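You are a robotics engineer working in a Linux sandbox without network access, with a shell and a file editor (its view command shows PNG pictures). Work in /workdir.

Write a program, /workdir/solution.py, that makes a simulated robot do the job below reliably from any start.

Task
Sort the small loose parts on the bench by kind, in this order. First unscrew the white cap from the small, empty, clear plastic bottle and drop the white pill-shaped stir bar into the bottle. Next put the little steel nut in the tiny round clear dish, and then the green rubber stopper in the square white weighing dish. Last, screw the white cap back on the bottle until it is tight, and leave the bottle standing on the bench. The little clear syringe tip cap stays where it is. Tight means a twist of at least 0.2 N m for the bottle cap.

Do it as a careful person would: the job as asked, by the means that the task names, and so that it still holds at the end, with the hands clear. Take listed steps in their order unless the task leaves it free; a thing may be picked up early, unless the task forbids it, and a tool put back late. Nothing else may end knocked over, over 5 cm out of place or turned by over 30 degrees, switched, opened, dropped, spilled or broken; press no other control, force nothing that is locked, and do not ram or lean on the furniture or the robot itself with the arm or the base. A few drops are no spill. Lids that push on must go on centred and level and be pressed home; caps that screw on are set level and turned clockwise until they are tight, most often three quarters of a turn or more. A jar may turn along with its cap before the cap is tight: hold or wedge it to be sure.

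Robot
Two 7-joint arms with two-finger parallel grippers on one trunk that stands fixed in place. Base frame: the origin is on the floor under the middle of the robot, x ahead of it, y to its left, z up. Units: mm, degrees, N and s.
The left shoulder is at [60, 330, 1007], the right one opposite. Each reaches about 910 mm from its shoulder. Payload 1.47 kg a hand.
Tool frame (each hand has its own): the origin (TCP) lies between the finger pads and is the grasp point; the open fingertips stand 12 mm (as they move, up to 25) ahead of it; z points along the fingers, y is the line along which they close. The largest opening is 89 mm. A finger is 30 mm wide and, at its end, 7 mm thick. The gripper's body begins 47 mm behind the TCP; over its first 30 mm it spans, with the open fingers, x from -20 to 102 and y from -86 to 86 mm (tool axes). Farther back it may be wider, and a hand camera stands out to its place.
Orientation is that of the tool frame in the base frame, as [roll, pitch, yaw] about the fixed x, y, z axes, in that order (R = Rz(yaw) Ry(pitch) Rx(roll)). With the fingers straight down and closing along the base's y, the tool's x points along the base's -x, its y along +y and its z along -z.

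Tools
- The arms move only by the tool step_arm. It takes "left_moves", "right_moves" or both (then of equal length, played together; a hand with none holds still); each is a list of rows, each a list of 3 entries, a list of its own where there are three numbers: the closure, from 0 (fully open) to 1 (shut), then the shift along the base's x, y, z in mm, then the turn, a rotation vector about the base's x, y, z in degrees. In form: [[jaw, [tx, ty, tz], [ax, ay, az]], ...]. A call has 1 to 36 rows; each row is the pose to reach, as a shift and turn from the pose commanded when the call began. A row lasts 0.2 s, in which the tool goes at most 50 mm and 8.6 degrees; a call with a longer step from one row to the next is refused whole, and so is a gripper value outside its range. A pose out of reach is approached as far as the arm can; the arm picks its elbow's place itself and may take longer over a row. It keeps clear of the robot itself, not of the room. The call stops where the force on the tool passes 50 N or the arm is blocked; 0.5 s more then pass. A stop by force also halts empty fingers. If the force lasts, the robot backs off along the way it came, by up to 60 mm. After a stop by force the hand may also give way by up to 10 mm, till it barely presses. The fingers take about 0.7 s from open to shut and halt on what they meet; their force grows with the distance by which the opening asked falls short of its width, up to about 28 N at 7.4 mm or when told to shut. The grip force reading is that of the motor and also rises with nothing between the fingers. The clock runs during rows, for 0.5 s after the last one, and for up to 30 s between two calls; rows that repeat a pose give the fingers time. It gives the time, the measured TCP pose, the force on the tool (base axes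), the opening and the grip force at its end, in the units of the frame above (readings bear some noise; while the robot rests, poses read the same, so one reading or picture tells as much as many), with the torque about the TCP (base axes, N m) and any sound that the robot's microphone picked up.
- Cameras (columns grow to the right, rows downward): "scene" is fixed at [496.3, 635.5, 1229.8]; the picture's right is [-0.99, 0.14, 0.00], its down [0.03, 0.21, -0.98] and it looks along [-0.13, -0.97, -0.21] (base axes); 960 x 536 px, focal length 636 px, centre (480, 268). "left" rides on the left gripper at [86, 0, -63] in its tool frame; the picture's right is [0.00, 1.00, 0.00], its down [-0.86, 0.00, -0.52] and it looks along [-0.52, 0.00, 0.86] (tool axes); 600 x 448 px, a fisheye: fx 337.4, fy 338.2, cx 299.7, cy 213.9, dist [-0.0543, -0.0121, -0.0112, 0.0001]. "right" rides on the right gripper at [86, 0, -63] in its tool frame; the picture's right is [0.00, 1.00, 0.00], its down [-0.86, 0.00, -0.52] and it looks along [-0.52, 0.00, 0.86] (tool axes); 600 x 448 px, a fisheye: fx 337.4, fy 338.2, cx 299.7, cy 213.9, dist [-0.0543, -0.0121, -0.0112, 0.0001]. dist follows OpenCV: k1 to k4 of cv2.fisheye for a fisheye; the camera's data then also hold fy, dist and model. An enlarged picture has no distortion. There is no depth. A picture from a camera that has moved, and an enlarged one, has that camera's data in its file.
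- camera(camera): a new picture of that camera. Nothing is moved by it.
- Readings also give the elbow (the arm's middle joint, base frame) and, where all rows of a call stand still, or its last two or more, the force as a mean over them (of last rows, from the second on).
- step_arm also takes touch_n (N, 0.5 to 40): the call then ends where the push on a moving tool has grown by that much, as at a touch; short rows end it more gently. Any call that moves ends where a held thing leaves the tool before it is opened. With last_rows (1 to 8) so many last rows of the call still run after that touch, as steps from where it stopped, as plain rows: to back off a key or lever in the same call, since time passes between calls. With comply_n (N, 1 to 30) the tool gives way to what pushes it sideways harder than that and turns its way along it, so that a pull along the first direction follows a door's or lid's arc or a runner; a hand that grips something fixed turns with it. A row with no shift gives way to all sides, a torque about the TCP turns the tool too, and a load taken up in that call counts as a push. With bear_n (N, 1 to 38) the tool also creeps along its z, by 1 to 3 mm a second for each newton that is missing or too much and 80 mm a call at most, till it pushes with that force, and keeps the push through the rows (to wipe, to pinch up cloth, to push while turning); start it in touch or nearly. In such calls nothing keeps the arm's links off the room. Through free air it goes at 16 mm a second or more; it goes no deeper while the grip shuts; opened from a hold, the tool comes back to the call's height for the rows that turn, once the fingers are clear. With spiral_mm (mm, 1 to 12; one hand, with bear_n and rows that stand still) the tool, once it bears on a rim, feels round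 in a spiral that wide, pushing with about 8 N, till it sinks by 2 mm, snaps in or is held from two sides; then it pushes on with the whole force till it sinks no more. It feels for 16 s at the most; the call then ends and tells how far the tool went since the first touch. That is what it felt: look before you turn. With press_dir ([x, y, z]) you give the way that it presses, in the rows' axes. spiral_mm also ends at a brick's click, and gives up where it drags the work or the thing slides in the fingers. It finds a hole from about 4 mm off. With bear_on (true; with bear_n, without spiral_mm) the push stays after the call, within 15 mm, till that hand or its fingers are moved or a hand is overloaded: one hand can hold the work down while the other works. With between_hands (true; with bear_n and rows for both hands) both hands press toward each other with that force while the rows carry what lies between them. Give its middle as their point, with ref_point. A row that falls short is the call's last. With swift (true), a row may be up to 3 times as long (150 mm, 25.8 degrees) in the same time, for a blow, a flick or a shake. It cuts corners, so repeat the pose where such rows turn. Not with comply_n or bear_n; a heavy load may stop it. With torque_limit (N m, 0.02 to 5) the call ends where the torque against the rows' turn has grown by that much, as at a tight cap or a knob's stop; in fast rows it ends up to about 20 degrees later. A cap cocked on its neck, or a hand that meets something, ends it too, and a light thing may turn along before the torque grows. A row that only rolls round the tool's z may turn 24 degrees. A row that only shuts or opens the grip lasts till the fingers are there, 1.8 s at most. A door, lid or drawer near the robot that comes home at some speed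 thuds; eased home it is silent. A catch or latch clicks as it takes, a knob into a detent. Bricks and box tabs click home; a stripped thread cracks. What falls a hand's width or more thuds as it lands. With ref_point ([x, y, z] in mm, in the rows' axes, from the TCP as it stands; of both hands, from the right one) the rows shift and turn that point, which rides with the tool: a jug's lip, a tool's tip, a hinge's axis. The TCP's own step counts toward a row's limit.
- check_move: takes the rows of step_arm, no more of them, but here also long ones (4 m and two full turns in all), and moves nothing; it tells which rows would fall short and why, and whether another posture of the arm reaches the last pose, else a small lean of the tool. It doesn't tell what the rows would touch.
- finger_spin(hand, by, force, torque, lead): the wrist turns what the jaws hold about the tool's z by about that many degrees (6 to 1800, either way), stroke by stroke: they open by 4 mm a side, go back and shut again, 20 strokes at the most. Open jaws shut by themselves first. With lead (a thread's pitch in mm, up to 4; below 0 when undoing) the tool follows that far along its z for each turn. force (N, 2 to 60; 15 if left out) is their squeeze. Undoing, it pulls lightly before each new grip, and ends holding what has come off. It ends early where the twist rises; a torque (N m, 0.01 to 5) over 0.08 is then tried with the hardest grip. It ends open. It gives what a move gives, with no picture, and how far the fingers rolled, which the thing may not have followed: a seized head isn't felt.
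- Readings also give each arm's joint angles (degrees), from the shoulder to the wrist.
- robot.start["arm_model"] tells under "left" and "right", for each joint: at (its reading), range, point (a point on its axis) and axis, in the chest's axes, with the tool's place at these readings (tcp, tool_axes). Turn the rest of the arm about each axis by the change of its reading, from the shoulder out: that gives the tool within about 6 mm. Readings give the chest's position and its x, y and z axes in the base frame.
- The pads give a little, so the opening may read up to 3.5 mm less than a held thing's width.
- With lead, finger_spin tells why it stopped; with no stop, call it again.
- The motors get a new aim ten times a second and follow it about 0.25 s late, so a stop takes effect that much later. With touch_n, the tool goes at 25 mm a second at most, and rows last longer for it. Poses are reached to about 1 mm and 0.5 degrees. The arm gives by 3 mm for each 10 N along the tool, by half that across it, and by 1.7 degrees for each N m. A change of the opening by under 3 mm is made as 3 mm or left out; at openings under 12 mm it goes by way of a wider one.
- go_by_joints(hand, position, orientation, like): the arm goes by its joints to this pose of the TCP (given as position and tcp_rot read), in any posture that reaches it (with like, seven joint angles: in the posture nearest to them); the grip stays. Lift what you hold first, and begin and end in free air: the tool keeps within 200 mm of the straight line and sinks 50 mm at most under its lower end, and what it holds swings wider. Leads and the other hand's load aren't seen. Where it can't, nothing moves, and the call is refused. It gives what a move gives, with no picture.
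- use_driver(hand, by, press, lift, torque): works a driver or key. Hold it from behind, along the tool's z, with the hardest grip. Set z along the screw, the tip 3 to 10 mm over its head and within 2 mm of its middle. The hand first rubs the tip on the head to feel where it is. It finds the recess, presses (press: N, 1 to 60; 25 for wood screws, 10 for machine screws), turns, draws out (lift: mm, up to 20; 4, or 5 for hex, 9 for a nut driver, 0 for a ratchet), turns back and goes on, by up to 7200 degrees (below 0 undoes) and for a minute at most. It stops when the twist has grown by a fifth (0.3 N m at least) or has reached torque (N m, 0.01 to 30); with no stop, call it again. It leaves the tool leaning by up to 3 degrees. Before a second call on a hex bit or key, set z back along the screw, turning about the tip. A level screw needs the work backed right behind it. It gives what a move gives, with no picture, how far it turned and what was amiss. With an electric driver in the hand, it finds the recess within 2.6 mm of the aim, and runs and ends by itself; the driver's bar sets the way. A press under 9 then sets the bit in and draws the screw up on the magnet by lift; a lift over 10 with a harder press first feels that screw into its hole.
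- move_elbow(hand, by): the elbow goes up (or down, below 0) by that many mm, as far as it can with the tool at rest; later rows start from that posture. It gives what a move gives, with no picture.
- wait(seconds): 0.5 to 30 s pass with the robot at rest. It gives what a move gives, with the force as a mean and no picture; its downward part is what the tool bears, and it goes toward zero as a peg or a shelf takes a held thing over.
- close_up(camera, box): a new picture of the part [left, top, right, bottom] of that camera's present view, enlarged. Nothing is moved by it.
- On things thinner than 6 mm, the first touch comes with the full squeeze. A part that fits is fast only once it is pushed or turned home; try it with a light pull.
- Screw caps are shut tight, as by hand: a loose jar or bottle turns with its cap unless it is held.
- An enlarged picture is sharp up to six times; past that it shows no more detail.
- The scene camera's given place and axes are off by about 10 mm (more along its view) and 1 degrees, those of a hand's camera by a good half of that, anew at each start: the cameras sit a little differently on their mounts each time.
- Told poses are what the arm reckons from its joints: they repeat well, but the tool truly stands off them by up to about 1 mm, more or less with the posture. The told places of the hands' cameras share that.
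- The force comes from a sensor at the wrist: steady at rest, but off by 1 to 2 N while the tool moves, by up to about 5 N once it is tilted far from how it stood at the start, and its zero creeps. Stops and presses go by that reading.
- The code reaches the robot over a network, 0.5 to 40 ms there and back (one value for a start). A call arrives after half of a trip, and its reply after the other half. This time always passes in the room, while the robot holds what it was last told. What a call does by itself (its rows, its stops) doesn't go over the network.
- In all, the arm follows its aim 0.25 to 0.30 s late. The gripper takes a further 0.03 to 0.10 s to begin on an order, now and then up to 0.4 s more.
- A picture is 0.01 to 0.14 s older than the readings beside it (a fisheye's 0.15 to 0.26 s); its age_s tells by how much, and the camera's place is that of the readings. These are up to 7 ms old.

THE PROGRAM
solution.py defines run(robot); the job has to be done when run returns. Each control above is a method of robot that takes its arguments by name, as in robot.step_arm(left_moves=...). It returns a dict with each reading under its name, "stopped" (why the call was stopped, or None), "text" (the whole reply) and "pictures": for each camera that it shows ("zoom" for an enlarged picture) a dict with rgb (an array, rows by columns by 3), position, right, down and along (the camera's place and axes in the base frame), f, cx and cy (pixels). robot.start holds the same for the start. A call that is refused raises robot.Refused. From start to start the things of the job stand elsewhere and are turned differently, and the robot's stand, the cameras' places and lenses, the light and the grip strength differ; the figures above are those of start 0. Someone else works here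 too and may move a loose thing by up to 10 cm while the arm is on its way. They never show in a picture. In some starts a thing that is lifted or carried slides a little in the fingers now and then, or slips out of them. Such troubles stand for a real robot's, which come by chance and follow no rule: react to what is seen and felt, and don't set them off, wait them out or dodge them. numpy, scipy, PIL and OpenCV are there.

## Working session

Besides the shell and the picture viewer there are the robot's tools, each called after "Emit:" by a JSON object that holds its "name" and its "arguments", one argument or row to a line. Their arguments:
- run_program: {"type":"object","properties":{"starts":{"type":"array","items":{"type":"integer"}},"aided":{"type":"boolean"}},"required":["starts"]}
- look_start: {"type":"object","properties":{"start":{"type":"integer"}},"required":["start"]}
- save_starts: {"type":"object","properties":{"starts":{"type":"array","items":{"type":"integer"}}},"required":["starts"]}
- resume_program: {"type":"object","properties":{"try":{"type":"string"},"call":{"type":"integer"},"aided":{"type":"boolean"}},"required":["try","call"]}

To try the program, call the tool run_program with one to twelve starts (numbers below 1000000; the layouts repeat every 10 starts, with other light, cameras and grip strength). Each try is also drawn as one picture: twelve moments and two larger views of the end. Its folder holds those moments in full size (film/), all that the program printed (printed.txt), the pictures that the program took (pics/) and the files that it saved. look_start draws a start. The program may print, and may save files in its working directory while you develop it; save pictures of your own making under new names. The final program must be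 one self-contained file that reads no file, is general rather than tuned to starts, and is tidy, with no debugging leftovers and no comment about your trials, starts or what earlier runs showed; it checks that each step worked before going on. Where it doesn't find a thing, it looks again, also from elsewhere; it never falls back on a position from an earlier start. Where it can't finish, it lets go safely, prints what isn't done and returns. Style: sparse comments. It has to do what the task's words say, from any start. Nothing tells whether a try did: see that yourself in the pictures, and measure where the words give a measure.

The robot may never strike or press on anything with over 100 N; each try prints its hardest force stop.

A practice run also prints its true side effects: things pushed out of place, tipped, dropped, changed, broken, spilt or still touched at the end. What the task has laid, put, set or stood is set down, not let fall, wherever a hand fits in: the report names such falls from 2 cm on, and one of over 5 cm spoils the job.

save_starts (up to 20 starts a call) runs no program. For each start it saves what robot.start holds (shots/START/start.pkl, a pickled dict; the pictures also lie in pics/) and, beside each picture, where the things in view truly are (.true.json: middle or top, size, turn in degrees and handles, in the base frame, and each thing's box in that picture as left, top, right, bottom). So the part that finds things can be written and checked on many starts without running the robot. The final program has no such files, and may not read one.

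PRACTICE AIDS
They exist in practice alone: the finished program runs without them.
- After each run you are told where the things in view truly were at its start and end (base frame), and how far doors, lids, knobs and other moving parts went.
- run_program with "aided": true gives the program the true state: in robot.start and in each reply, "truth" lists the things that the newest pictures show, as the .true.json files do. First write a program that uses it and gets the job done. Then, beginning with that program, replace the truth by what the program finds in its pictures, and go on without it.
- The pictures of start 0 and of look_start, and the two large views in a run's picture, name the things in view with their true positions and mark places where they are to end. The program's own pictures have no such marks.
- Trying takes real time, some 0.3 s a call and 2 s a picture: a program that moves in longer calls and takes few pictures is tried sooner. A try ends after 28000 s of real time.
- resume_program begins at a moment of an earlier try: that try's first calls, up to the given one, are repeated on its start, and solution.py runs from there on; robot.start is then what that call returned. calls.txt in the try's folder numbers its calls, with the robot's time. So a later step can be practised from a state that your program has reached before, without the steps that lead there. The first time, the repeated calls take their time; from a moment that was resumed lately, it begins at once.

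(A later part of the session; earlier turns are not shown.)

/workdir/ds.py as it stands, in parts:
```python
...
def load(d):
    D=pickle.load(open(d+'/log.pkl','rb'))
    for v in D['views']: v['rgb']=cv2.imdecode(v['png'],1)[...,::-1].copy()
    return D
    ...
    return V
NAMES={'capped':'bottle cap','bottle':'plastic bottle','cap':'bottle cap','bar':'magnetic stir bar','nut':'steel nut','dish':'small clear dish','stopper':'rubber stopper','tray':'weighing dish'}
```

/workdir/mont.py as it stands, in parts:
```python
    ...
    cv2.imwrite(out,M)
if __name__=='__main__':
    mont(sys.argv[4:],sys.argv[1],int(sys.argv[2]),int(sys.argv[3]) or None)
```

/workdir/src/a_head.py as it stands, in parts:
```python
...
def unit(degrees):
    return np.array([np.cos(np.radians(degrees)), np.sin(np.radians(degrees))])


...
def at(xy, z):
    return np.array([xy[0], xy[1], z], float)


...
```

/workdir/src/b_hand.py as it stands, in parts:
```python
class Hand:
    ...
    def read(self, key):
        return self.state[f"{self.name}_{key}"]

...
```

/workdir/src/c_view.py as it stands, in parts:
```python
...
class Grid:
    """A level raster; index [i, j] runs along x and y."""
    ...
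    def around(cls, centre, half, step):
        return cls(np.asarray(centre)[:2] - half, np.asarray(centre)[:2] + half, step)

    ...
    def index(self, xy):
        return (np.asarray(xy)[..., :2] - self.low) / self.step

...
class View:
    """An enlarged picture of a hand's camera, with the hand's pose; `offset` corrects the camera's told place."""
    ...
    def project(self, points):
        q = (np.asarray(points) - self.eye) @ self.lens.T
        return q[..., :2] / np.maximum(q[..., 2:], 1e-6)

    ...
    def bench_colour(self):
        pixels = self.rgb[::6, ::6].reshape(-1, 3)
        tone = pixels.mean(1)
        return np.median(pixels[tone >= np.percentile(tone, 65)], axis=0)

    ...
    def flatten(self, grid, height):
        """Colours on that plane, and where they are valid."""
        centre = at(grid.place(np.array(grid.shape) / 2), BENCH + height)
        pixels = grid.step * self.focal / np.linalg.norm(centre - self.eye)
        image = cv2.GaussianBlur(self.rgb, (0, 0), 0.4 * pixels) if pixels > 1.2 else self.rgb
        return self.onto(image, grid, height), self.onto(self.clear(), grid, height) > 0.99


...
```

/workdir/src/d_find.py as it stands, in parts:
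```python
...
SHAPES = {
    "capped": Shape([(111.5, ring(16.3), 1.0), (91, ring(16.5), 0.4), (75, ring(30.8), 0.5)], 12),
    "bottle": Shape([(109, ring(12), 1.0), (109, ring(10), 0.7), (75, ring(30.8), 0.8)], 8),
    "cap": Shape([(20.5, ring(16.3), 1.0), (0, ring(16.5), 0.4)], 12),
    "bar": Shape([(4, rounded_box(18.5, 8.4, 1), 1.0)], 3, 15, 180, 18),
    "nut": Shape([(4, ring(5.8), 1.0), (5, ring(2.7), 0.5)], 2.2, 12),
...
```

```bash
cd /workdir; cut -c1-210 runs/013_start0/trace.txt
```

```text
    1 t4.4 st l [379.6, 399.8, 1149.7] az-90 ln0 g88.9 F[-0.1, -0.2, -0.1] Tz0.0   
    1 t4.4 st r [330.1, -500.0, 1180.1] az90 ln0 g88.9 F[-0.1, -0.2, 0.1] Tz0.0   
survey()
    2 t8.3 st l [519.9, 349.7, 1199.8] az0 ln25 g88.9 F[-0.1, -0.2, -0.2] Tz0.0   
    2 t8.3 st r [519.8, -69.8, 1200.0] az-0 ln25 g88.9 F[-0.3, -0.1, 0.5] Tz0.0   
    5 t10.3 st l [555.2, 209.4, 1199.9] az-0 ln25 g88.9 F[-0.1, 0.1, -0.1] Tz-0.01   
    5 t10.3 st r [554.8, -210.2, 1199.6] az-0 ln25 g88.9 F[-0.4, -0.2, 0.4] Tz0.01   
    8 t12.1 st l [519.9, 69.5, 1199.7] az-0 ln25 g88.9 F[0.1, 0.1, 0.0] Tz-0.01   
    8 t12.1 st r [519.6, -350.0, 1199.7] az-0 ln25 g88.9 F[-0.4, 0.1, 0.7] Tz-0.01   
  capped:0.55[ 446. -270.]/0.19 bar:0.67[538. -90.]/0.35 nut:0.63[560.  75.]/0.18 dish:0.61[499.  30.]/0.45 stopper:0.70[ 595. -102.]/0.00 tray:0.84[ 508. -171.]/0.55 front 404.0 cam [-2.3 -1.2  8.8] [-0.4 -0.4
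unscrew()
hold_bottle(capped)
    11 t32.6 st r [329.4, -500.0, 1180.2] az90 ln0 g88.9 F[0.1, 0.1, 0.3] Tz0.01   
    12 t35.3 st l [465.7, 110.0, 1155.3] az-60 ln0 g88.9 F[-0.3, 0.0, -0.1] Tz0.0   
    13 t39.0 go l [437.9, -267.6, 1143.5] az-22 ln80 g88.9 F[0.1, 0.3, 0.3] Tz-0.02   
    14 t40.1 st l [439.5, -267.1, 1065.1] az-22 ln80 g88.9 F[0.0, 0.4, 0.3] Tz-0.02   
  #6 sight(l,capped) half 40 -> moved 3.1 score 0.42 [ 449.1 -271.2] upright turn 0 err [ 0.1 -0.2]
    16 t41.2 st l [442.6, -267.6, 1050.3] az-22 ln80 g88.9 F[-0.2, 0.4, 0.3] Tz-0.01   
    17 t45.7 st l [442.6, -267.7, 954.5] az-22 ln80 g88.9 F[0.0, 0.4, 0.3] Tz-0.02 {'touch_n': 5}  
    18 t47.5 st l [442.6, -267.7, 954.5] az-23 ln80 g59.0 F[-0.1, 0.4, 0.5] Tz-0.01   
over_bottle(capped)
    19 t52.1 st r [448.9, -271.1, 1085.0] az-52 ln0 g47.5 F[0.0, -0.2, 0.1] Tz0.0   
  #7 sight(r,capped) half 12 -> moved 1.2 score 0.44 [ 448.8 -270. ] upright turn 0 err [-1.2  1. ]
    21 t55.5 st r [448.8, -270.3, 1022.5] az-52 ln0 g47.5 F[0.1, 0.0, 0.1] Tz0.0 {'touch_n': 4}  
    22 t56.5 st r [448.8, -270.4, 1022.5] az-52 ln0 g43.6 F[0.1, -0.1, 0.1] Tz0.0   
    23 t57.4 st r [448.8, -270.3, 1022.5] az-52 ln0 g43.6 F[0.1, 0.0, 0.1] Tz0.0   
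    24 t58.5 st r [448.9, -270.2, 1022.6] az-52 ln0 g32.8 F[0.3, -0.1, 0.3] Tz0.0   
    25 t60.6 st r [449.2, -270.4, 1023.3] az8 ln0 g32.8 F[-0.3, -0.7, 2.3] Tz-0.01   
    26 t61.8 st r [449.1, -270.2, 1022.8] az8 ln0 g43.9 F[0.1, -0.1, 0.2] Tz0.0   
    27 t63.3 st r [448.3, -270.2, 1022.8] az-52 ln0 g43.9 F[0.0, -0.2, 0.1] Tz0.0   
    28 t64.4 st r [448.6, -270.3, 1022.7] az-52 ln0 g32.8 F[0.1, 0.1, 0.4] Tz0.0   
    29 t66.5 st r [448.6, -270.5, 1023.3] az8 ln0 g32.8 F[-0.2, -0.9, 0.2] Tz-0.01   
    30 t67.7 st r [448.6, -269.3, 1023.4] az8 ln0 g43.9 F[0.0, -0.1, 0.0] Tz0.0   
    31 t69.2 st r [448.7, -269.6, 1023.4] az-53 ln0 g43.9 F[0.0, -0.3, 0.0] Tz0.0   
    32 t70.9 st r [448.7, -269.5, 1023.4] az-52 ln0 g32.4 F[-0.1, -0.2, 0.2] Tz0.0   
    33 t73.0 st r [448.3, -270.4, 1024.0] az8 ln0 g32.4 F[-0.2, -0.8, 0.1] Tz-0.01   
    34 t74.1 st r [448.7, -269.6, 1024.1] az8 ln0 g43.6 F[-0.1, 0.0, 0.0] Tz0.0   
    35 t75.5 st r [448.8, -269.7, 1023.2] az-53 ln0 g43.6 F[0.1, 0.0, 0.2] Tz0.01   
    36 t76.6 st r [448.9, -269.8, 1023.2] az-52 ln0 g32.8 F[-0.1, 0.0, 0.1] Tz0.01   
    37 t78.7 st r [448.8, -270.0, 1023.9] az8 ln0 g32.8 F[-0.1, -1.8, 0.4] Tz-0.01   
    38 t79.8 st r [448.9, -269.5, 1023.9] az8 ln0 g43.9 F[-0.1, -0.1, 0.0] Tz0.0   
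    39 t81.4 st r [449.0, -269.8, 1024.0] az-52 ln0 g43.9 F[0.1, -0.1, 0.2] Tz0.01   
    40 t82.5 st r [449.0, -269.8, 1024.0] az-52 ln0 g32.8 F[-0.1, -0.2, 0.1] Tz-0.02   
    41 t84.6 st r [448.6, -270.2, 1024.6] az8 ln0 g32.8 F[0.1, -0.3, 0.2] Tz-0.01   
    42 t85.8 st r [448.6, -270.2, 1024.6] az8 ln0 g43.9 F[0.1, 0.0, 0.1] Tz0.0   
    43 t87.1 st r [448.8, -270.0, 1024.6] az-53 ln0 g43.9 F[0.0, -0.2, 0.1] Tz0.01   
    44 t88.2 st r [448.8, -270.0, 1024.6] az-52 ln0 g32.4 F[0.1, -0.1, 0.1] Tz0.0   
    45 t90.3 st r [448.8, -269.9, 1025.5] az8 ln0 g32.4 F[-0.1, -0.6, 0.1] Tz0.01   
    46 t91.8 st r [448.7, -270.3, 1049.7] az8 ln0 g32.4 F[-0.1, 0.0, -0.3] Tz0.01 {'touch_n': 4}  
        ~ bottle cap [449.0, -270.0, 1030.0] yaw 160.0 tilt 0
set_down(r)
    47 t94.3 st r [574.0, -290.2, 1084.9] az40 ln0 g32.4 F[0.0, 0.0, -0.1] Tz-0.01   
        ~ bottle cap [575.0, -290.0, 1065.0] yaw -168.0 tilt 0
    48 t95.9 st r [573.5, -289.8, 947.8] az40 ln0 g32.4 F[-0.1, 0.2, 0.5] Tz0.0   
        ~ bottle cap [574.0, -290.0, 928.0] yaw -166.0 tilt 0
    49 t97.5 st r [574.2, -290.4, 930.4] az40 ln0 g32.4 F[0.1, 0.0, 0.7] Tz0.0 {'touch_n': 2} stopped in row 1 (right hand): the force on the tool changed by as much as was asked; the commanded pose now lies on
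        ~ bottle cap [575.0, -290.0, 911.0] yaw -166.0 tilt 0
    50 t98.6 st r [574.2, -290.5, 930.4] az40 ln0 g41.8 F[0.0, -0.3, 0.4] Tz0.0   
    51 t100.5 st r [574.2, -289.4, 995.3] az40 ln0 g41.8 F[0.0, -0.2, 0.2] Tz0.01   
    52 t103.8 st r [330.6, -498.8, 1179.9] az90 ln0 g41.8 F[0.1, -0.1, -0.1] Tz0.0   
    53 t105.2 st l [442.3, -267.5, 954.3] az-22 ln80 g88.9 F[0.0, 0.5, 0.3] Tz-0.03   
    54 t107.1 st l [442.1, -267.3, 1144.1] az-23 ln80 g88.9 F[0.0, 0.2, -0.1] Tz-0.01   
    55 t111.4 go l [399.7, 200.6, 1170.0] az-90 ln0 g88.9 F[0.0, 0.1, -0.2] Tz0.0   
drop_bar()
pick(r,bar)
    56 t113.0 st l [379.9, 399.8, 1149.8] az-90 ln0 g88.9 F[0.0, -0.3, -0.1] Tz0.01   
    57 t116.7 st r [537.7, -90.4, 1085.3] az0 ln0 g23.8 F[0.3, -0.1, 0.2] Tz0.0   
  #8 sight(r,bar) half 110 -> moved 1.7 score 0.66 [536.7 -91.9] upright turn 0 err [-3.3 -1.9]
    59 t119.0 st r [546.8, -92.2, 974.3] az0 ln0 g23.8 F[0.1, -0.1, 0.0] Tz0.0   
  #9 sight(r,bar) half 30 -> NONE
    61 t121.1 st r [536.4, -92.0, 1084.8] az0 ln0 g23.8 F[0.2, -0.1, 0.3] Tz0.01   
  #10 sight(r,bar) half 110 -> moved 3.5 score 0.61 [536.9 -88.4] upright turn 0 err [-3.1  1.6]
    63 t123.5 st r [547.3, -88.9, 974.3] az0 ln0 g23.8 F[0.1, 0.0, -0.1] Tz0.0   
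  #11 sight(r,bar) half 30 -> moved 6.2 score 0.38 [542.9 -89.9] upright turn 0 err [2.9 0.1]
    65 t125.0 st r [553.8, -90.2, 955.3] az0 ln0 g23.8 F[0.3, -0.1, 0.0] Tz0.0   
    66 t125.9 st r [553.6, -89.9, 935.3] az0 ln0 g23.8 F[0.0, 0.1, 0.1] Tz0.01   
    67 t127.2 st r [553.5, -90.0, 925.3] az0 ln0 g23.8 F[0.1, -0.3, 0.7] Tz0.01 {'touch_n': 2} stopped in row 1 (right hand): the force on the tool changed by as much as was asked; the commanded pose now lies o
    68 t127.9 st r [553.5, -90.0, 925.3] az0 ln0 g23.8 F[0.1, -0.3, 0.4] Tz0.0   
    69 t129.2 st r [553.3, -89.9, 926.0] az0 ln0 g7.9 F[0.0, -0.2, 0.2] Tz0.01   
    70 t132.7 st r [372.7, -282.3, 1094.7] az9 ln65 g7.9 F[-0.6, 0.0, 1.1] Tz-0.02   
        ~ magnetic stir bar [387.0, -280.0, 1074.0] yaw 8.0 tilt 65
  #12 sight(r,bottle) half 45 -> moved 0.4 score 0.27 [ 448.8 -269.6] upright turn 0 err [-1.2  1.4]
    72 t134.3 st r [437.4, -271.8, 1051.2] az9 ln65 g7.9 F[-0.6, -0.2, 1.1] Tz0.0   
        ~ magnetic stir bar [451.0, -270.0, 1030.0] yaw 8.0 tilt 65
    73 t135.7 st r [437.2, -271.2, 1034.8] az9 ln65 g7.9 F[-0.5, -0.2, 1.0] Tz0.0 {'touch_n': 2}  
        ~ magnetic stir bar [451.0, -269.0, 1014.0] yaw 9.0 tilt 65
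    74 t136.8 st r [437.2, -271.2, 1034.8] az9 ln65 g22.0 F[-0.5, -0.2, 1.1] Tz0.01   ['heard: thud']
        ~ magnetic stir bar [436.0, -276.0, 908.0] yaw -150.0 tilt 162
    75 t137.7 st r [436.5, -271.6, 1085.8] az9 ln65 g22.0 F[-0.7, -0.1, 1.0] Tz0.0   
    76 t139.4 st r [398.0, -277.0, 1084.9] az8 ln25 g22.0 F[-0.3, -0.1, 0.6] Tz0.02   
  #13 sight(r,bar) half 130 -> NONE
put(nut,dish)
pick(l,nut)
    78 t143.5 st r [329.9, -500.1, 1179.6] az90 ln0 g22.0 F[0.1, -0.1, 0.2] Tz0.0   
    79 t146.2 st l [560.2, 74.7, 1084.8] az-100 ln0 g25.6 F[-0.2, 0.1, -0.4] Tz0.0   
  #14 sight(l,nut) half 110 -> moved 1.2 score 0.64 [560.5  76.2] upright turn 0 err [-0.5  0.2]
    81 t148.0 st l [560.5, 75.9, 974.8] az-100 ln0 g25.6 F[-0.4, -0.1, 0.0] Tz-0.01   
  #15 sight(l,nut) half 30 -> moved 1.7 score 0.59 [560.3  74.5] upright turn 0 err [-0.7 -1.5]
    83 t148.9 st l [560.5, 73.2, 956.1] az-100 ln0 g25.6 F[-0.4, 0.1, -0.1] Tz-0.01   
    84 t149.8 st l [560.5, 74.3, 934.2] az-100 ln0 g25.6 F[-0.2, 0.0, -0.1] Tz0.0   
    85 t151.2 st l [560.5, 74.4, 924.9] az-100 ln0 g25.9 F[-0.8, 0.2, 0.5] Tz0.01 {'touch_n': 2} stopped in row 1 (left hand): the force on the tool changed by as much as was asked; the commanded pose now lies 
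    86 t151.9 st l [560.6, 74.4, 924.9] az-100 ln0 g25.9 F[-0.6, 0.1, 0.3] Tz0.01   
    87 t153.0 st l [560.7, 74.1, 926.0] az-100 ln0 g12.2 F[-0.4, 0.0, -0.2] Tz0.0   
set_down(l,dish)
    88 t155.0 st l [499.0, 29.6, 1084.7] az-100 ln0 g12.2 F[-0.2, 0.0, -0.1] Tz0.0   
        ~ steel nut [499.0, 31.0, 1062.0] yaw 168.0 tilt 0
  #16 sight(l,dish) half 110 -> moved 1.8 score 0.51 [498.5  31.4] upright turn 0 err [-1.5  0.4]
    90 t156.7 st l [498.6, 30.3, 983.0] az-100 ln0 g12.2 F[-0.3, 0.1, -0.2] Tz0.0   
        ~ steel nut [499.0, 32.0, 960.0] yaw 168.0 tilt 0
  #17 sight(l,dish) half 30 -> moved 1.1 score 0.50 [499.4  30.8] upright turn 0 err [-0.6 -0.2]
    92 t157.8 st l [499.2, 29.9, 949.5] az-100 ln0 g12.2 F[-0.4, 0.0, 0.0] Tz0.0   
        ~ steel nut [500.0, 32.0, 927.0] yaw 168.0 tilt 0
    93 t159.0 st l [499.2, 30.1, 932.7] az-100 ln0 g12.2 F[-0.5, 0.1, 0.0] Tz0.0 {'touch_n': 2}  
        ~ steel nut [499.0, 32.0, 910.0] yaw 168.0 tilt 0
    94 t160.1 st l [499.0, 30.3, 933.7] az-100 ln0 g20.9 F[-0.3, 0.4, -0.1] Tz0.0   
        ~ steel nut [500.0, 32.0, 906.0] yaw 167.0 tilt 0
    95 t162.1 st l [499.2, 30.9, 998.5] az-100 ln0 g20.9 F[-0.3, 0.0, -0.3] Tz0.0   
  #18 sight(l,nut) half 45 -> moved 2.6 score 0.37 [500.1  33.3] upright turn 0 err [0.1 1.3]
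put(stopper,tray)
pick(r,stopper)
    97 t165.1 st l [379.2, 399.9, 1149.9] az-90 ln0 g20.9 F[-0.1, 0.1, -0.2] Tz0.02   
    98 t168.1 st r [595.4, -102.0, 1083.4] az90 ln0 g43.9 F[-0.1, 0.1, -0.3] Tz-0.01   
  #19 sight(r,stopper) half 110 -> moved 2.4 score 0.65 [ 595.6 -100. ] upright turn 0 err [-1.4  2. ]
    100 t169.6 st r [595.2, -99.8, 995.0] az90 ln0 g43.9 F[-0.1, -0.1, 0.0] Tz0.0   
  #20 sight(r,stopper) half 30 -> moved 0.6 score 0.71 [596.2 -99.7] upright turn 0 err [-0.8  2.3]
    102 t170.4 st r [596.6, -99.5, 976.0] az90 ln0 g43.9 F[-0.2, 0.2, 0.1] Tz0.02   
    103 t172.3 st r [596.4, -99.3, 945.3] az90 ln0 g43.9 F[-0.1, 0.2, 0.4] Tz0.01 {'touch_n': 3}  
    104 t173.7 st r [596.5, -99.2, 945.5] az90 ln0 g24.8 F[-0.1, -0.2, 0.8] Tz0.0   
set_down(r,tray)
    105 t175.8 st r [507.7, -171.0, 1084.0] az90 ln0 g24.8 F[0.0, 0.0, 0.0] Tz0.01   
        ~ rubber stopper [508.0, -174.0, 1056.0] yaw 109.0 tilt 0
  #21 sight(r,tray) half 110 -> moved 3.5 score 0.85 [ 511.6 -170.7] upright turn 8 err [0.6 0.3]
    107 t177.5 st r [511.7, -170.3, 999.2] az90 ln0 g24.5 F[-0.1, -0.1, -0.1] Tz0.0   
        ~ rubber stopper [512.0, -173.0, 972.0] yaw 116.0 tilt 0
  #22 sight(r,tray) half 30 -> moved 2.9 score 0.58 [ 510.  -168.3] upright turn 8 err [-1.   2.7]
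    109 t178.8 st r [510.6, -168.0, 965.5] az90 ln0 g24.5 F[0.1, 0.0, 0.2] Tz0.01   
        ~ rubber stopper [511.0, -171.0, 938.0] yaw 116.0 tilt 1
    110 t180.4 st r [509.8, -167.5, 949.3] az90 ln0 g24.8 F[0.2, -0.2, 1.2] Tz0.0 {'touch_n': 2} stopped in row 1 (right hand): the force on the tool changed by as much as was asked; the commanded pose now lies
        ~ rubber stopper [510.0, -170.0, 922.0] yaw 116.0 tilt 0
    111 t181.5 st r [509.8, -167.5, 949.3] az90 ln0 g33.8 F[-0.1, 0.2, 0.3] Tz0.0   
    112 t183.4 st r [509.6, -168.1, 1013.6] az90 ln0 g33.8 F[0.0, -0.1, -0.1] Tz0.0   
  #23 sight(r,stopper) half 45 -> moved 4.7 score 0.72 [ 509.8 -172.1] upright turn 0 err [-0.2 -2.1]
screw_on()
hold_bottle(bottle)
    114 t187.1 st r [331.0, -499.6, 1179.3] az90 ln0 g33.8 F[0.0, 0.0, -0.1] Tz0.0   
    115 t188.4 st l [390.3, 273.7, 1155.0] az-60 ln0 g88.9 F[-0.3, 0.1, -0.1] Tz0.0   
    116 t192.4 go l [440.8, -266.5, 1144.1] az-22 ln80 g88.9 F[-0.2, 0.4, 0.0] Tz-0.02   
    117 t193.5 st l [442.1, -266.1, 1063.6] az-22 ln80 g88.9 F[-0.3, 0.5, 0.0] Tz-0.03   
  #24 sight(l,bottle) half 40 -> moved 1.4 score 0.27 [ 447.8 -270.6] upright turn 0 err [-1.2  0.4]
    119 t194.7 st l [440.8, -267.7, 1049.4] az-22 ln80 g88.9 F[-0.1, 0.7, 0.4] Tz-0.06   
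    120 t199.2 st l [441.2, -267.4, 953.9] az-22 ln80 g88.9 F[-0.3, 0.7, 0.0] Tz-0.05 {'touch_n': 5}  
    121 t201.1 st l [441.2, -267.4, 954.0] az-22 ln80 g59.0 F[-0.2, 0.6, 0.1] Tz-0.05   
pick(r,cap)
    122 t204.2 st r [574.6, -290.3, 1084.0] az110 ln0 g50.0 F[0.0, 0.0, 0.0] Tz0.01   
  #25 sight(r,cap) half 110 -> moved 0.3 score 0.73 [ 574.4 -290.2] upright turn 0 err [-0.6 -0.2]
    124 t206.0 st r [574.4, -290.2, 981.0] az110 ln0 g50.0 F[-0.1, 0.2, 0.1] Tz0.0   
  #26 sight(r,cap) half 30 -> moved 2.6 score 0.48 [ 574.  -287.6] upright turn 0 err [-1.   2.4]
    126 t206.9 st r [573.5, -287.5, 961.0] az110 ln0 g50.0 F[-0.1, -0.2, 0.0] Tz0.0   
    127 t208.8 st r [573.7, -287.1, 931.0] az110 ln0 g50.0 F[0.2, 0.0, 0.1] Tz0.0 {'touch_n': 3}  
    128 t210.1 st r [573.7, -287.1, 931.0] az110 ln0 g32.8 F[0.1, 0.1, 0.1] Tz0.0   
over_bottle(bottle)
    129 t215.0 st r [447.4, -270.2, 1099.4] az8 ln0 g32.8 F[0.0, -0.2, -0.2] Tz0.0   
        ~ bottle cap [445.0, -271.0, 1079.0] yaw 92.0 tilt 0
  #27 sight(r,bottle) half 12 -> moved 1.2 score 0.34 [ 449.  -270.3] upright turn 0 err [0.  0.7]
    131 t216.6 st r [449.0, -270.1, 1051.2] az8 ln0 g32.8 F[0.0, 0.2, 0.1] Tz0.01   
        ~ bottle cap [446.0, -270.0, 1031.0] yaw 92.0 tilt 0
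    132 t217.9 st r [449.3, -269.7, 1039.7] az8 ln0 g32.8 F[-0.1, 0.1, 0.5] Tz0.0 {'touch_n': 3} stopped in row 1 (right hand): the force on the tool changed by as much as was asked; the commanded pose now lies
        ~ bottle cap [447.0, -270.0, 1020.0] yaw 92.0 tilt 0
    133 t223.4 st r [451.2, -270.8, 1025.2] az8 ln0 g32.8 F[1.1, 1.0, 0.7] Tz0.01 {'bear_n': 6, 'spiral_mm': 5} stopped in row 3 (right hand): it sank and bears again, or is held from two sides; the commanded p
        ~ bottle cap [449.0, -271.0, 1005.0] yaw 92.0 tilt 0
    134 t225.6 st r [451.1, -271.9, 1024.4] az-52 ln0 g32.8 F[-1.1, -4.1, 3.5] Tz0.04 {'bear_n': 4, 'torque_limit': 0.15}  
    135 t227.5 st r [450.6, -272.8, 1024.5] az-52 ln0 g43.9 F[0.2, -0.1, 0.1] Tz0.0   
    136 t229.8 st r [451.0, -269.3, 1022.5] az8 ln0 g43.9 F[0.2, 0.2, 0.0] Tz0.0   
    137 t231.0 st r [451.3, -270.0, 1022.6] az8 ln0 g32.4 F[0.4, -0.9, 0.3] Tz0.0   
    138 t232.1 st r [451.2, -271.5, 1021.8] az-52 ln0 g32.4 F[-1.0, -4.1, 3.4] Tz0.03 {'bear_n': 4, 'torque_limit': 0.15}  
        ~ plastic bottle [450.0, -269.0, 955.0] yaw 161.0 tilt 0
        ~ bottle cap [450.0, -269.0, 1003.0] yaw -29.0 tilt 0
    139 t234.1 st r [451.0, -271.9, 1022.1] az-52 ln0 g43.6 F[0.2, 0.2, 0.0] Tz0.0   
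        ~ plastic bottle [449.0, -271.0, 955.0] yaw 161.0 tilt 0
        ~ magnetic stir bar [436.0, -276.0, 908.0] yaw -150.0 tilt 161
        ~ bottle cap [448.0, -271.0, 1003.0] yaw -29.0 tilt 0
    140 t235.5 st r [451.1, -269.3, 1020.7] az8 ln0 g43.6 F[-0.2, -0.5, -0.2] Tz-0.02   
    141 t236.8 st r [451.4, -269.8, 1021.2] az8 ln0 g32.8 F[0.9, -2.5, 0.5] Tz-0.01   
    142 t238.0 st r [451.2, -271.1, 1020.7] az-52 ln0 g32.8 F[-0.5, -5.2, 3.1] Tz0.04 {'bear_n': 4, 'torque_limit': 0.15}  
    143 t239.9 st r [451.3, -271.9, 1020.7] az-52 ln0 g43.9 F[0.1, 0.1, -0.1] Tz0.0   
        ~ plastic bottle [449.0, -271.0, 955.0] yaw 161.0 tilt 0
        ~ magnetic stir bar [436.0, -276.0, 908.0] yaw -150.0 tilt 162
        ~ bottle cap [448.0, -271.0, 1003.0] yaw -89.0 tilt 0
    144 t242.3 st r [451.2, -269.5, 1020.2] az8 ln0 g43.9 F[0.0, 0.2, -0.2] Tz0.0   
    145 t243.4 st r [451.5, -269.9, 1020.5] az8 ln0 g32.8 F[1.2, -2.2, 0.8] Tz-0.01   
    146 t244.5 st r [451.7, -270.9, 1019.8] az-52 ln0 g32.8 F[-0.8, -5.2, 2.9] Tz0.04 {'bear_n': 4, 'torque_limit': 0.15}  
        ~ magnetic stir bar [437.0, -273.0, 908.0] yaw -150.0 tilt 162
        ~ bottle cap [450.0, -268.0, 1002.0] yaw -149.0 tilt 0
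    147 t246.5 st r [451.1, -272.2, 1019.7] az-52 ln0 g43.6 F[-0.1, 0.2, -0.1] Tz0.0   
        ~ plastic bottle [449.0, -271.0, 955.0] yaw 161.0 tilt 0
        ~ magnetic stir bar [436.0, -276.0, 908.0] yaw -150.0 tilt 162
        ~ bottle cap [449.0, -271.0, 1002.0] yaw -149.0 tilt 0
    148 t248.8 st r [450.5, -268.7, 1020.1] az8 ln0 g43.6 F[0.0, 0.1, 0.0] Tz0.0   
    149 t250.2 st r [450.8, -269.8, 1020.4] az8 ln0 g32.4 F[0.7, -2.4, 0.6] Tz0.0   
    150 t251.1 st r [451.0, -270.5, 1020.2] az-8 ln0 g32.4 F[0.7, -0.4, -0.2] Tz-0.2 {'bear_n': 4, 'torque_limit': 0.15} stopped in row 3 (right hand): the torque grew by the amount asked; the commanded pose is
    151 t252.2 st r [451.2, -270.2, 1020.0] az-8 ln0 g43.6 F[-0.1, 0.0, 0.0] Tz0.0   
        ~ magnetic stir bar [437.0, -275.0, 908.0] yaw -150.0 tilt 162
    152 t253.4 st r [451.7, -270.6, 1021.8] az8 ln0 g43.6 F[-0.1, 0.2, -0.1] Tz0.0   
    153 t254.5 st r [451.5, -270.1, 1021.9] az8 ln0 g32.8 F[-0.3, 1.7, 0.2] Tz0.0   
    154 t255.4 st r [451.3, -270.2, 1022.0] az7 ln0 g32.8 F[0.6, 1.7, 0.0] Tz0.22   
    155 t256.4 st r [451.2, -270.2, 1022.0] az4 ln0 g32.8 F[0.5, 1.8, -0.2] Tz0.23   
    156 t257.3 st r [451.3, -270.4, 1021.9] az3 ln0 g32.8 F[0.7, 1.6, -0.2] Tz0.25   
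    157 t258.2 st r [451.4, -270.1, 1021.9] az1 ln0 g32.8 F[0.5, 0.6, 0.1] Tz0.29   
    158 t259.1 st r [451.2, -270.4, 1021.9] az-1 ln0 g32.8 F[0.3, 1.0, -0.1] Tz0.31   
    159 t260.1 st r [451.4, -270.3, 1021.9] az-3 ln0 g32.8 F[0.4, 0.3, 0.1] Tz0.35   
    160 t261.2 st r [451.4, -270.3, 1021.9] az-4 ln0 g50.0 F[-0.1, 0.1, -0.1] Tz0.0   
    161 t261.9 st r [451.4, -270.1, 1051.4] az-4 ln0 g50.0 F[0.0, 0.4, -0.1] Tz-0.01   
    162 t265.5 st r [330.3, -500.2, 1179.8] az90 ln0 g50.0 F[0.2, 0.1, -0.2] Tz0.0   
    163 t266.6 st l [440.8, -266.9, 954.0] az-22 ln80 g88.9 F[-0.1, 0.6, 0.0] Tz-0.04   
    164 t268.7 st l [440.6, -266.8, 1144.0] az-22 ln80 g88.9 F[-0.1, 0.7, 0.1] Tz-0.05   
    165 t273.0 go l [400.1, 199.9, 1169.9] az-90 ln0 g88.9 F[-0.1, 0.2, -0.4] Tz0.01   
real 551
```

```bash
cd /workdir; for s in 2 3 7; do echo == $s; grep -v '^    [0-9 ]' runs/013_start$s/trace.txt | cut -c1-170 | head -32; done
```

```text
== 2
survey()
  capped:0.50[ 605. -111.]/0.16 bar:0.77[438. 163.]/0.36 nut:0.50[417.  67.]/0.10 dish:0.55[574.  41.]/0.29 stopper:0.69[574. -23.]/0.00 tray:0.87[ 582. -222.]/0.52 front
unscrew()
hold_bottle(capped)
  #6 sight(l,capped) half 40 -> moved 2.3 score 0.35 [ 605.2 -112.9] upright turn 0 err [ 1.2 -0.9]
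over_bottle(capped)
  #7 sight(r,capped) half 12 -> moved 0.7 score 0.49 [ 604.6 -112.6] upright turn 0 err [-0.4  0.4]
set_down(r)
drop_bar()
pick(r,bar)
  #8 sight(r,bar) half 110 -> moved 2.9 score 0.83 [437.9 166.1] upright turn 100 err [-1.1  0.1]
  #9 sight(r,bar) half 30 -> moved 0.7 score 0.57 [438.2 165.5] upright turn 100 err [-0.8 -0.5]
  #10 sight(r,bottle) half 45 -> NONE
search(r,bottle)
  #11 sight(r,bottle) half 190 -> moved 1.6 score 0.40 [ 603. -113.] upright turn 0 err [-2. -0.]
  #12 sight(r,bottle) half 45 -> NONE
search(r,bottle)
  #13 sight(r,bottle) half 190 -> moved 0.4 score 0.40 [ 603.2 -113.4] upright turn 0 err [-1.8 -0.4]
  #14 sight(r,bottle) half 45 -> NONE
search(r,bottle)
  #15 sight(r,bottle) half 190 -> moved 0.9 score 0.41 [ 602.8 -112.6] upright turn 0 err [-2.2  0.4]
  #16 sight(r,bottle) half 45 -> NONE
search(r,bottle)
  #17 sight(r,bottle) half 190 -> moved 0.9 score 0.40 [ 602.4 -111.8] upright turn 0 err [-2.6  1.2]
!!! no steady sight of the bottle
recover()
drop_bar()
  #18 sight(r,bottle) half 45 -> NONE
search(r,bottle)
  #19 sight(r,bottle) half 190 -> moved 1.8 score 0.41 [ 603.2 -113.4] upright turn 0 err [-1.8 -0.4]
  #20 sight(r,bottle) half 45 -> NONE
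search(r,bottle)
== 3
survey()
  capped:0.44[481. -59.]/0.28 bar:0.68[539. 220.]/0.40 nut:0.51[543. 409.]/0.15 dish:0.75[658. -37.]/0.30 stopper:0.71[544.  10.]/0.00 tray:0.88[ 568. -175.]/0.41 front 4
unscrew()
hold_bottle(capped)
  #6 sight(l,capped) half 40 -> moved 1.2 score 0.51 [480.  -59.5] upright turn 0 err [-0.  -0.5]
over_bottle(capped)
  #7 sight(r,capped) half 12 -> moved 0.3 score 0.46 [480.  -59.2] upright turn 0 err [-1.  -1.2]
set_down(r)
drop_bar()
pick(l,bar)
  #8 sight(l,bar) half 110 -> moved 2.2 score 0.58 [536.7 219. ] upright turn 160 err [ 2.7 -1. ]
  #9 sight(l,bar) half 30 -> moved 3.4 score 0.46 [533.4 219.6] upright turn 160 err [-0.6 -0.4]
  #10 sight(l,bottle) half 45 -> NONE
search(l,bottle)
  #11 sight(l,bottle) half 190 -> moved 115.2 score 0.38 [505.4  53.2] upright turn 0 err [ 24.4 112.2]
  #12 sight(l,bottle) half 45 -> NONE
search(l,bottle)
  #13 sight(l,bottle) half 190 -> moved 33.8 score 0.40 [511.6  86.4] upright turn 0 err [ 30.6 145.4]
  #14 sight(l,bottle) half 45 -> NONE
search(l,bottle)
  #15 sight(l,bottle) half 190 -> moved 11.1 score 0.42 [513.   97.4] upright turn 0 err [ 32.  156.4]
  #16 sight(l,bottle) half 45 -> NONE
search(l,bottle)
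  #17 sight(l,bottle) half 190 -> moved 2.4 score 0.37 [514.4  99.4] upright turn 0 err [ 33.4 158.4]
!!! no steady sight of the bottle
recover()
drop_bar()
  #18 sight(l,bottle) half 45 -> NONE
search(l,bottle)
  #19 sight(l,bottle) half 190 -> moved 0.9 score 0.39 [514.  100.2] upright turn 0 err [ 33.  159.2]
  #20 sight(l,bottle) half 45 -> NONE
search(l,bottle)
== 7
survey()
  capped:0.63[ 479. -126.]/0.26 bar:0.65[566. 182.]/0.38 nut:0.59[498. 100.]/0.24 dish:0.78[526. -29.]/0.34 stopper:0.69[540.  44.]/0.00 tray:0.89[ 675. -139.]/0.39 front
unscrew()
hold_bottle(capped)
  #6 sight(l,capped) half 40 -> moved 3.5 score 0.56 [ 480.7 -129.5] upright turn 0 err [ 1.7 -0.5]
over_bottle(capped)
  #7 sight(r,capped) half 12 -> moved 0.9 score 0.46 [ 480.4 -128.6] upright turn 0 err [0.4 0.4]
set_down(r)
drop_bar()
pick(l,bar)
  #8 sight(l,bar) half 110 -> moved 8.1 score 0.68 [558.7 179.1] upright turn 50 err [-2.3 -1.9]
  #9 sight(l,bar) half 30 -> moved 2.7 score 0.52 [557.5 176.7] upright turn 50 err [-3.5 -4.3]
  #10 sight(l,bottle) half 45 -> NONE
search(l,bottle)
  #11 sight(l,bottle) half 190 -> moved 99.1 score 0.46 [ 555.  -193.8] upright turn 0 err [ 75.  -64.8]
  #12 sight(l,bottle) half 45 -> NONE
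search(l,bottle)
  #13 sight(l,bottle) half 190 -> moved 28.4 score 0.46 [ 575. -214.] upright turn 0 err [ 95. -85.]
  #14 sight(l,bottle) half 45 -> NONE
search(l,bottle)
  #15 sight(l,bottle) half 190 -> moved 8.1 score 0.46 [ 580.6 -219.8] upright turn 0 err [100.6 -90.8]
  #16 sight(l,bottle) half 45 -> NONE
search(l,bottle)
  #17 sight(l,bottle) half 190 -> moved 0.8 score 0.45 [ 580.8 -219. ] upright turn 0 err [100.8 -90. ]
!!! no steady sight of the bottle
recover()
drop_bar()
  #18 sight(l,bottle) half 45 -> NONE
search(l,bottle)
  #19 sight(l,bottle) half 190 -> moved 0.6 score 0.45 [ 580.4 -219.4] upright turn 0 err [100.4 -90.4]
  #20 sight(l,bottle) half 45 -> NONE
search(l,bottle)
```

```bash
cd /workdir; cat mont.py; cat ds.py; cat > lv.py <<'E'
# lv.py out cols width run:idx ... : montage of logged views, with found (red) and true (green) outlines
import sys,pickle,cv2,numpy as np
import importlib.util
ns={}; exec(''.join(open(f'/workdir/src/{p}.py').read() for p in 'a_head b_hand c_view d_find e_map f_plan'.split()),ns); globals().update({k:v for k,v in ns.items() if not k.startswith('__')})
N={'capped':'bottle cap','bottle':'plastic bottle','cap':'bottle cap','bar':'magnetic stir bar','nut':'steel nut','dish':'small clear dish','stopper':'rubber stopper','tray':'weighing dish'}
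_c={}
def log(run):
    if run not in _c: _c[run]=pickle.load(open(f'/workdir/runs/{run}/log.pkl','rb'))
    return _c[run]
def view(d):
    p=dict(d,rgb=cv2.imdecode(d['png'],1)[...,::-1]); return View(p,d['gap'],np.array(d.get('off',np.zeros(3))))
def draw(d,marks=True):
    v=view(d); im=cv2.imdecode(d['png'],1).copy(); k=d.get('name')
    if k in SHAPES and marks:
        t=d['truth'].get(N[k]); L=[]
        if t: L.append((t['centre'][:2],t['yaw'],(0,200,0)))
        if d.get('res') is not None: L.append((d['seen'][1],d['seen'][2],(0,0,255)))
        for xy,a,col in L:
            for h,(p,n),w in SHAPES[k].outlines:
                q=p[::25]*np.exp(1j*np.radians(a))
                for u in v.project(np.column_stack([xy[0]+q.real,xy[1]+q.imag,np.full(len(q),900+h)])): cv2.circle(im,tuple(int(x) for x in np.clip(u,-9999,9999)),1,col,-1)
    return im
def montage(out,ims,cols,w):
    ims=[cv2.resize(i,(w,w),interpolation=cv2.INTER_AREA) for i in ims]
    while len(ims)%cols: ims.append(np.zeros_like(ims[0]))
    cv2.imwrite(f'/workdir/v/{out}.png',np.vstack([np.hstack(ims[i:i+cols]) for i in range(0,len(ims),cols)]))
if __name__=='__main__':
    out,cols,w=sys.argv[1],int(sys.argv[2]),int(sys.argv[3]); ims=[]
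    for a in sys.argv[4:]:
        run,ix=a.split(':'); run=run.replace('_','_start')
        for i in ix.split(','):
            im=draw(log(run)['views'][int(i)],not out.endswith('raw')); cv2.putText(im,f'{a.split(":")[0]}:{i}',(5,25),0,0.8,(255,0,0),2); ims.append(im)
    montage(out,ims,cols,w)
E
python3 lv.py a 4 480 013_0:12,24,27,9 013_2:10,11 013_3:10,11 013_7:10,11,9,8
```

```text
import cv2,numpy as np,sys
def mont(files,out,cols=3,w=None):
    ims=[cv2.imread(f) if isinstance(f,str) else f for f in files]
    if w: ims=[cv2.resize(i,(w,int(i.shape[0]*w/i.shape[1])),interpolation=cv2.INTER_AREA if w<i.shape[1] else cv2.INTER_CUBIC) for i in ims]
    H=max(i.shape[0] for i in ims);W=max(i.shape[1] for i in ims)
    rows=(len(ims)+cols-1)//cols
    M=np.zeros((rows*H,cols*W,3),np.uint8)
    for k,i in enumerate(ims):
        if i.ndim==2: i=cv2.cvtColor(i,cv2.COLOR_GRAY2BGR)
        M[k//cols*H:k//cols*H+i.shape[0],k%cols*W:k%cols*W+i.shape[1]]=i
    cv2.imwrite(out,M)
if __name__=='__main__':
    mont(sys.argv[4:],sys.argv[1],int(sys.argv[2]),int(sys.argv[3]) or None)
import pickle,cv2,numpy as np,glob
def load(d):
    D=pickle.load(open(d+'/log.pkl','rb'))
    for v in D['views']: v['rgb']=cv2.imdecode(v['png'],1)[...,::-1].copy()
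    return D
SURV=sorted(glob.glob('runs/012_start*'),key=lambda s:int(s.split('start')[1])%10)
def mod(*parts):
    import types; m=types.ModuleType('m'); exec(compile(''.join(open(f'src/{p}.py').read() for p in parts),'m','exec'),m.__dict__); return m
def load9(s):
    L=pickle.load(open(f'runs/009_start{s}/log.pkl','rb')); V=[]
    for e in L:
        c=pickle.load(open(f'runs/009_start{s}/{e["n"]}.pkl','rb')); c['rgb']=cv2.imread(f'runs/009_start{s}/{e["n"]}.png')[...,::-1].copy()
        V.append(dict(c,p=np.array(e['p']),R=np.array(e['R']),gap=e['gap'],h=e['h'],tag=e['kind'],name=e['name']))
    return dict(views=V,truth=L[-1]['truth'])
def views(m,D,cal=('top','survey')):
    V=[]
    for v in D['views']:
        w=m.View(v,v['gap'],np.zeros(3)); w.h=v['h']; w.tag=v['tag']; w.name=v.get('name'); w.raw=v; V.append(w)
    if cal:
        for h in('left','right'):
            o=m.camera_offset([v for v in V if v.h==h and v.tag in cal])
            for v in V:
                if v.h==h: v.offset=o
    return V
NAMES={'capped':'bottle cap','bottle':'plastic bottle','cap':'bottle cap','bar':'magnetic stir bar','nut':'steel nut','dish':'small clear dish','stopper':'rubber stopper','tray':'weighing dish'}
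```

View /workdir/v/a.png

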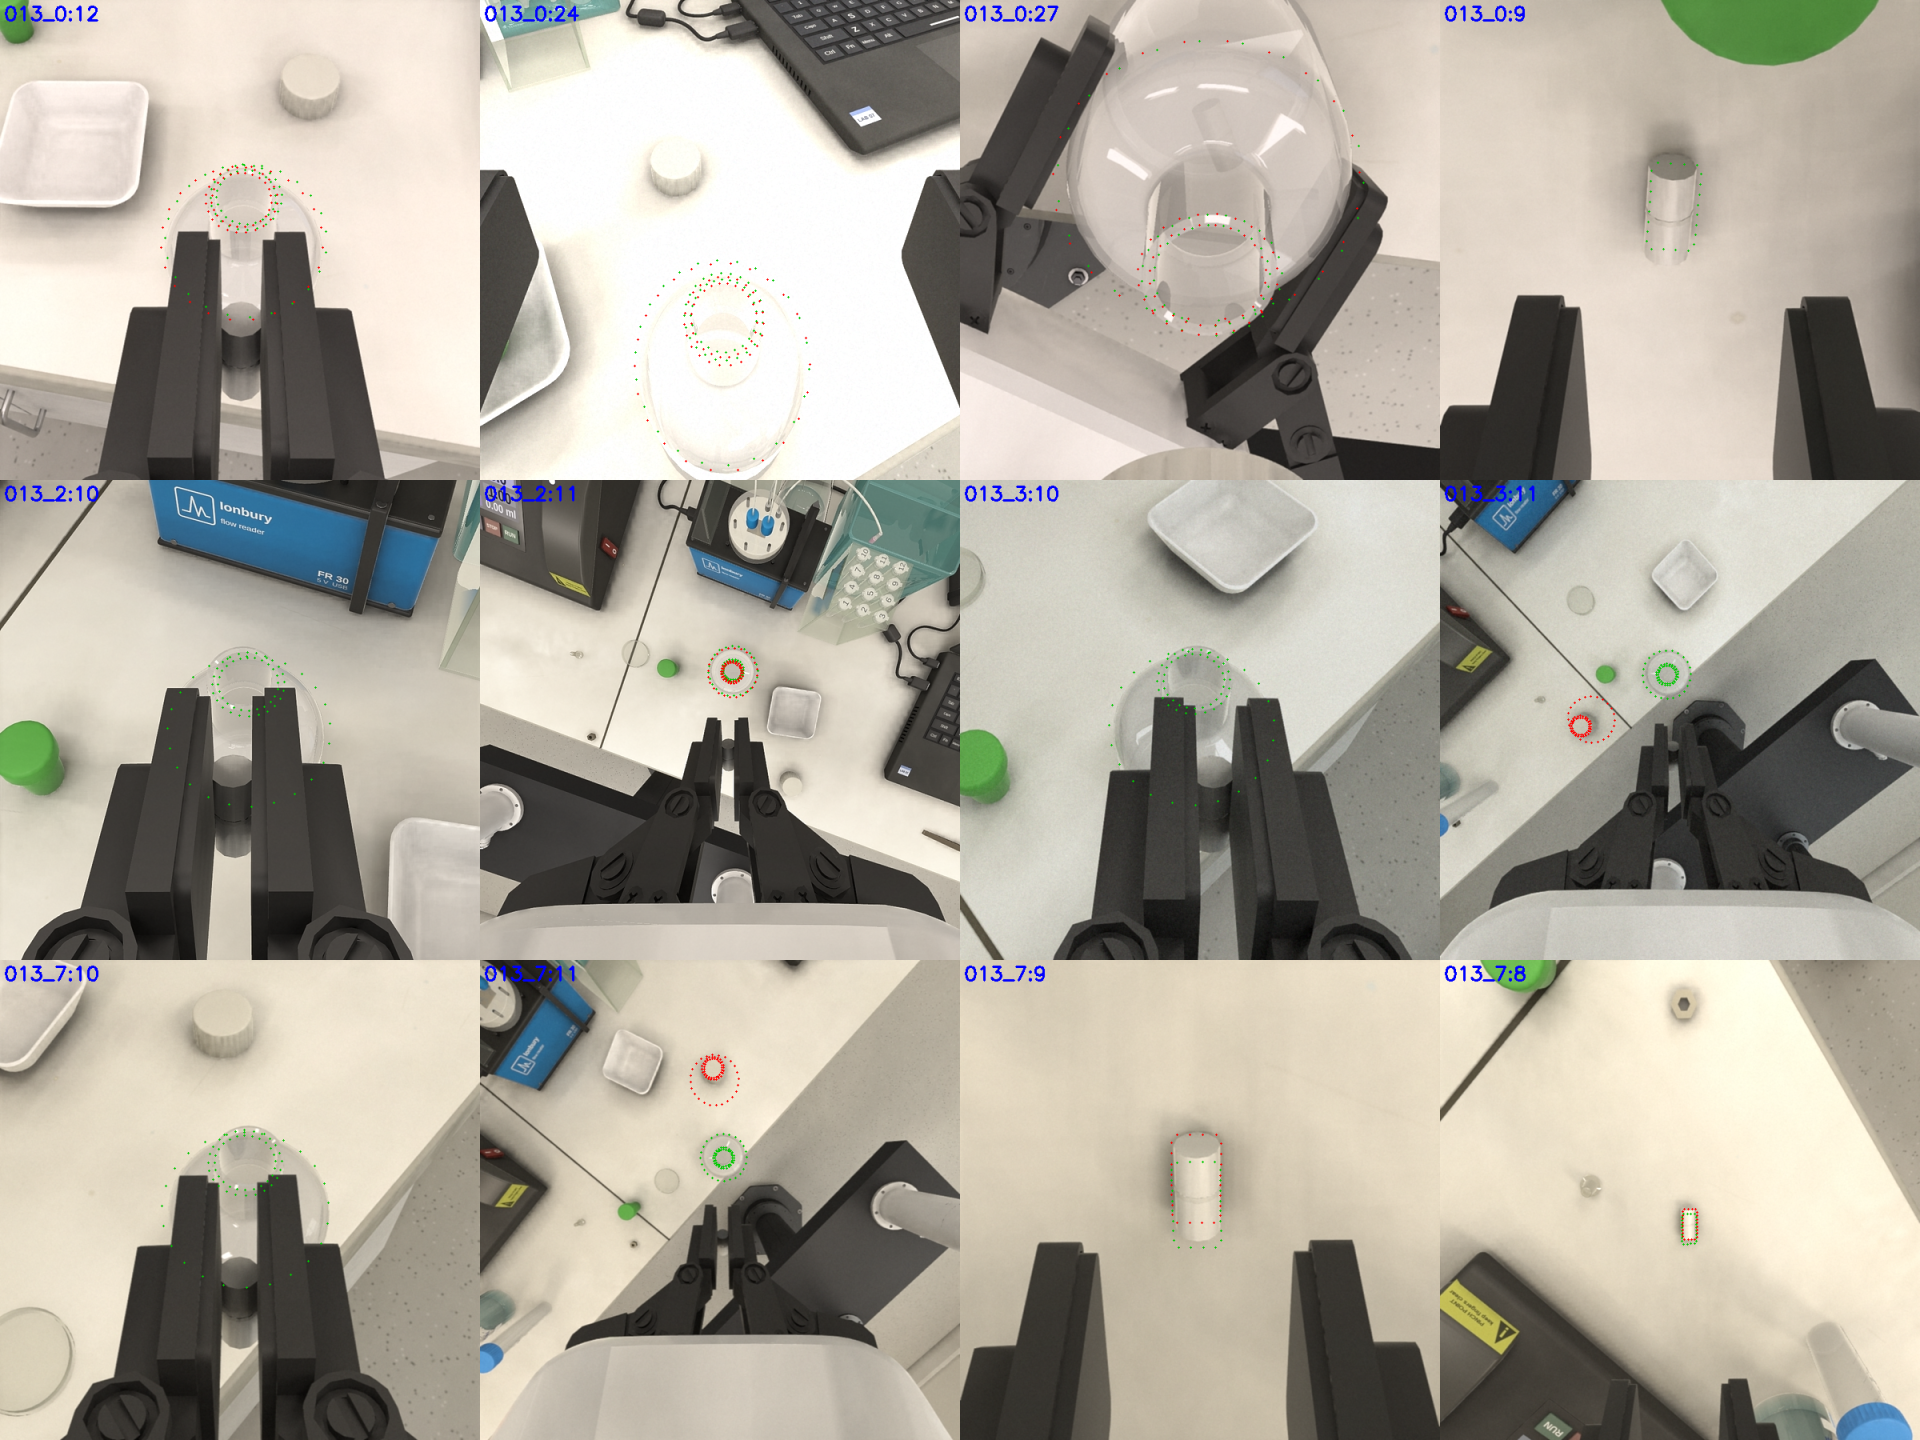

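```bash
cd /workdir; cat > t4.py <<'E'
from lv import *
from scipy.optimize import minimize
import glob
V=[]
for s,ix in (('0',(6,7,12,24,27)),('2',(6,7,10,11)),('3',(6,7,10)),('7',(6,7,10))):
    for i in ix:
        d=log('013_start'+s)['views'][i]; V.append((s,i,view(d),np.array(d['truth']['plastic bottle']['centre'][:2]),d))
print(V[0][2].rgb.shape, V[0][4]['truth']['plastic bottle'], V[0][4]['truth']['bottle cap'],V[0][4]['truth']['magnetic stir bar'])
ims=[]
for s,i,v,xy,d in V:
    if (s,i) in (('0',27),('0',24),('7',6),('2',11),('3',6),('2',7)):
        g=Grid.around(xy,60,0.2); im,va=v.flatten(g,75); b=v.bench_colour().mean()
        det=im.mean(2)-cv2.GaussianBlur(im.mean(2),(0,0),8)
        o=np.clip(128+det*10,0,255).astype(np.uint8); o=cv2.cvtColor(o,cv2.COLOR_GRAY2BGR)
        for r in (30,): 
            for a in range(0,360,15): cv2.circle(o,tuple(int(x) for x in g.index(xy+r*unit(a))[::-1]),1,(0,0,255),-1)
        cv2.putText(o,f'{s}:{i} eye {(v.eye-at(xy,900)).round()}',(5,20),0,0.6,(255,0,0),2)
        ims.append(o)
montage('a',ims,3,600)
E
python3 t4.py
```

```text
(600, 600, 3) {'name': 'plastic bottle', 'centre': [449.0, -271.0, 954.0], 'size': [62.0, 62.0, 109.0], 'yaw': 160.0, 'tilt': 0, 'foot_top_z': [900.0, 1009.0]} {'name': 'bottle cap', 'centre': [449.0, -271.0, 1002.0], 'size': [33.0, 33.0, 21.0], 'yaw': 160.0, 'tilt': 0, 'foot_top_z': [991.0, 1012.0]} {'name': 'magnetic stir bar', 'centre': [540.0, -90.0, 904.0], 'size': [18.0, 8.0, 8.0], 'yaw': -4.0, 'tilt': 0, 'foot_top_z': [900.0, 908.0]}
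```

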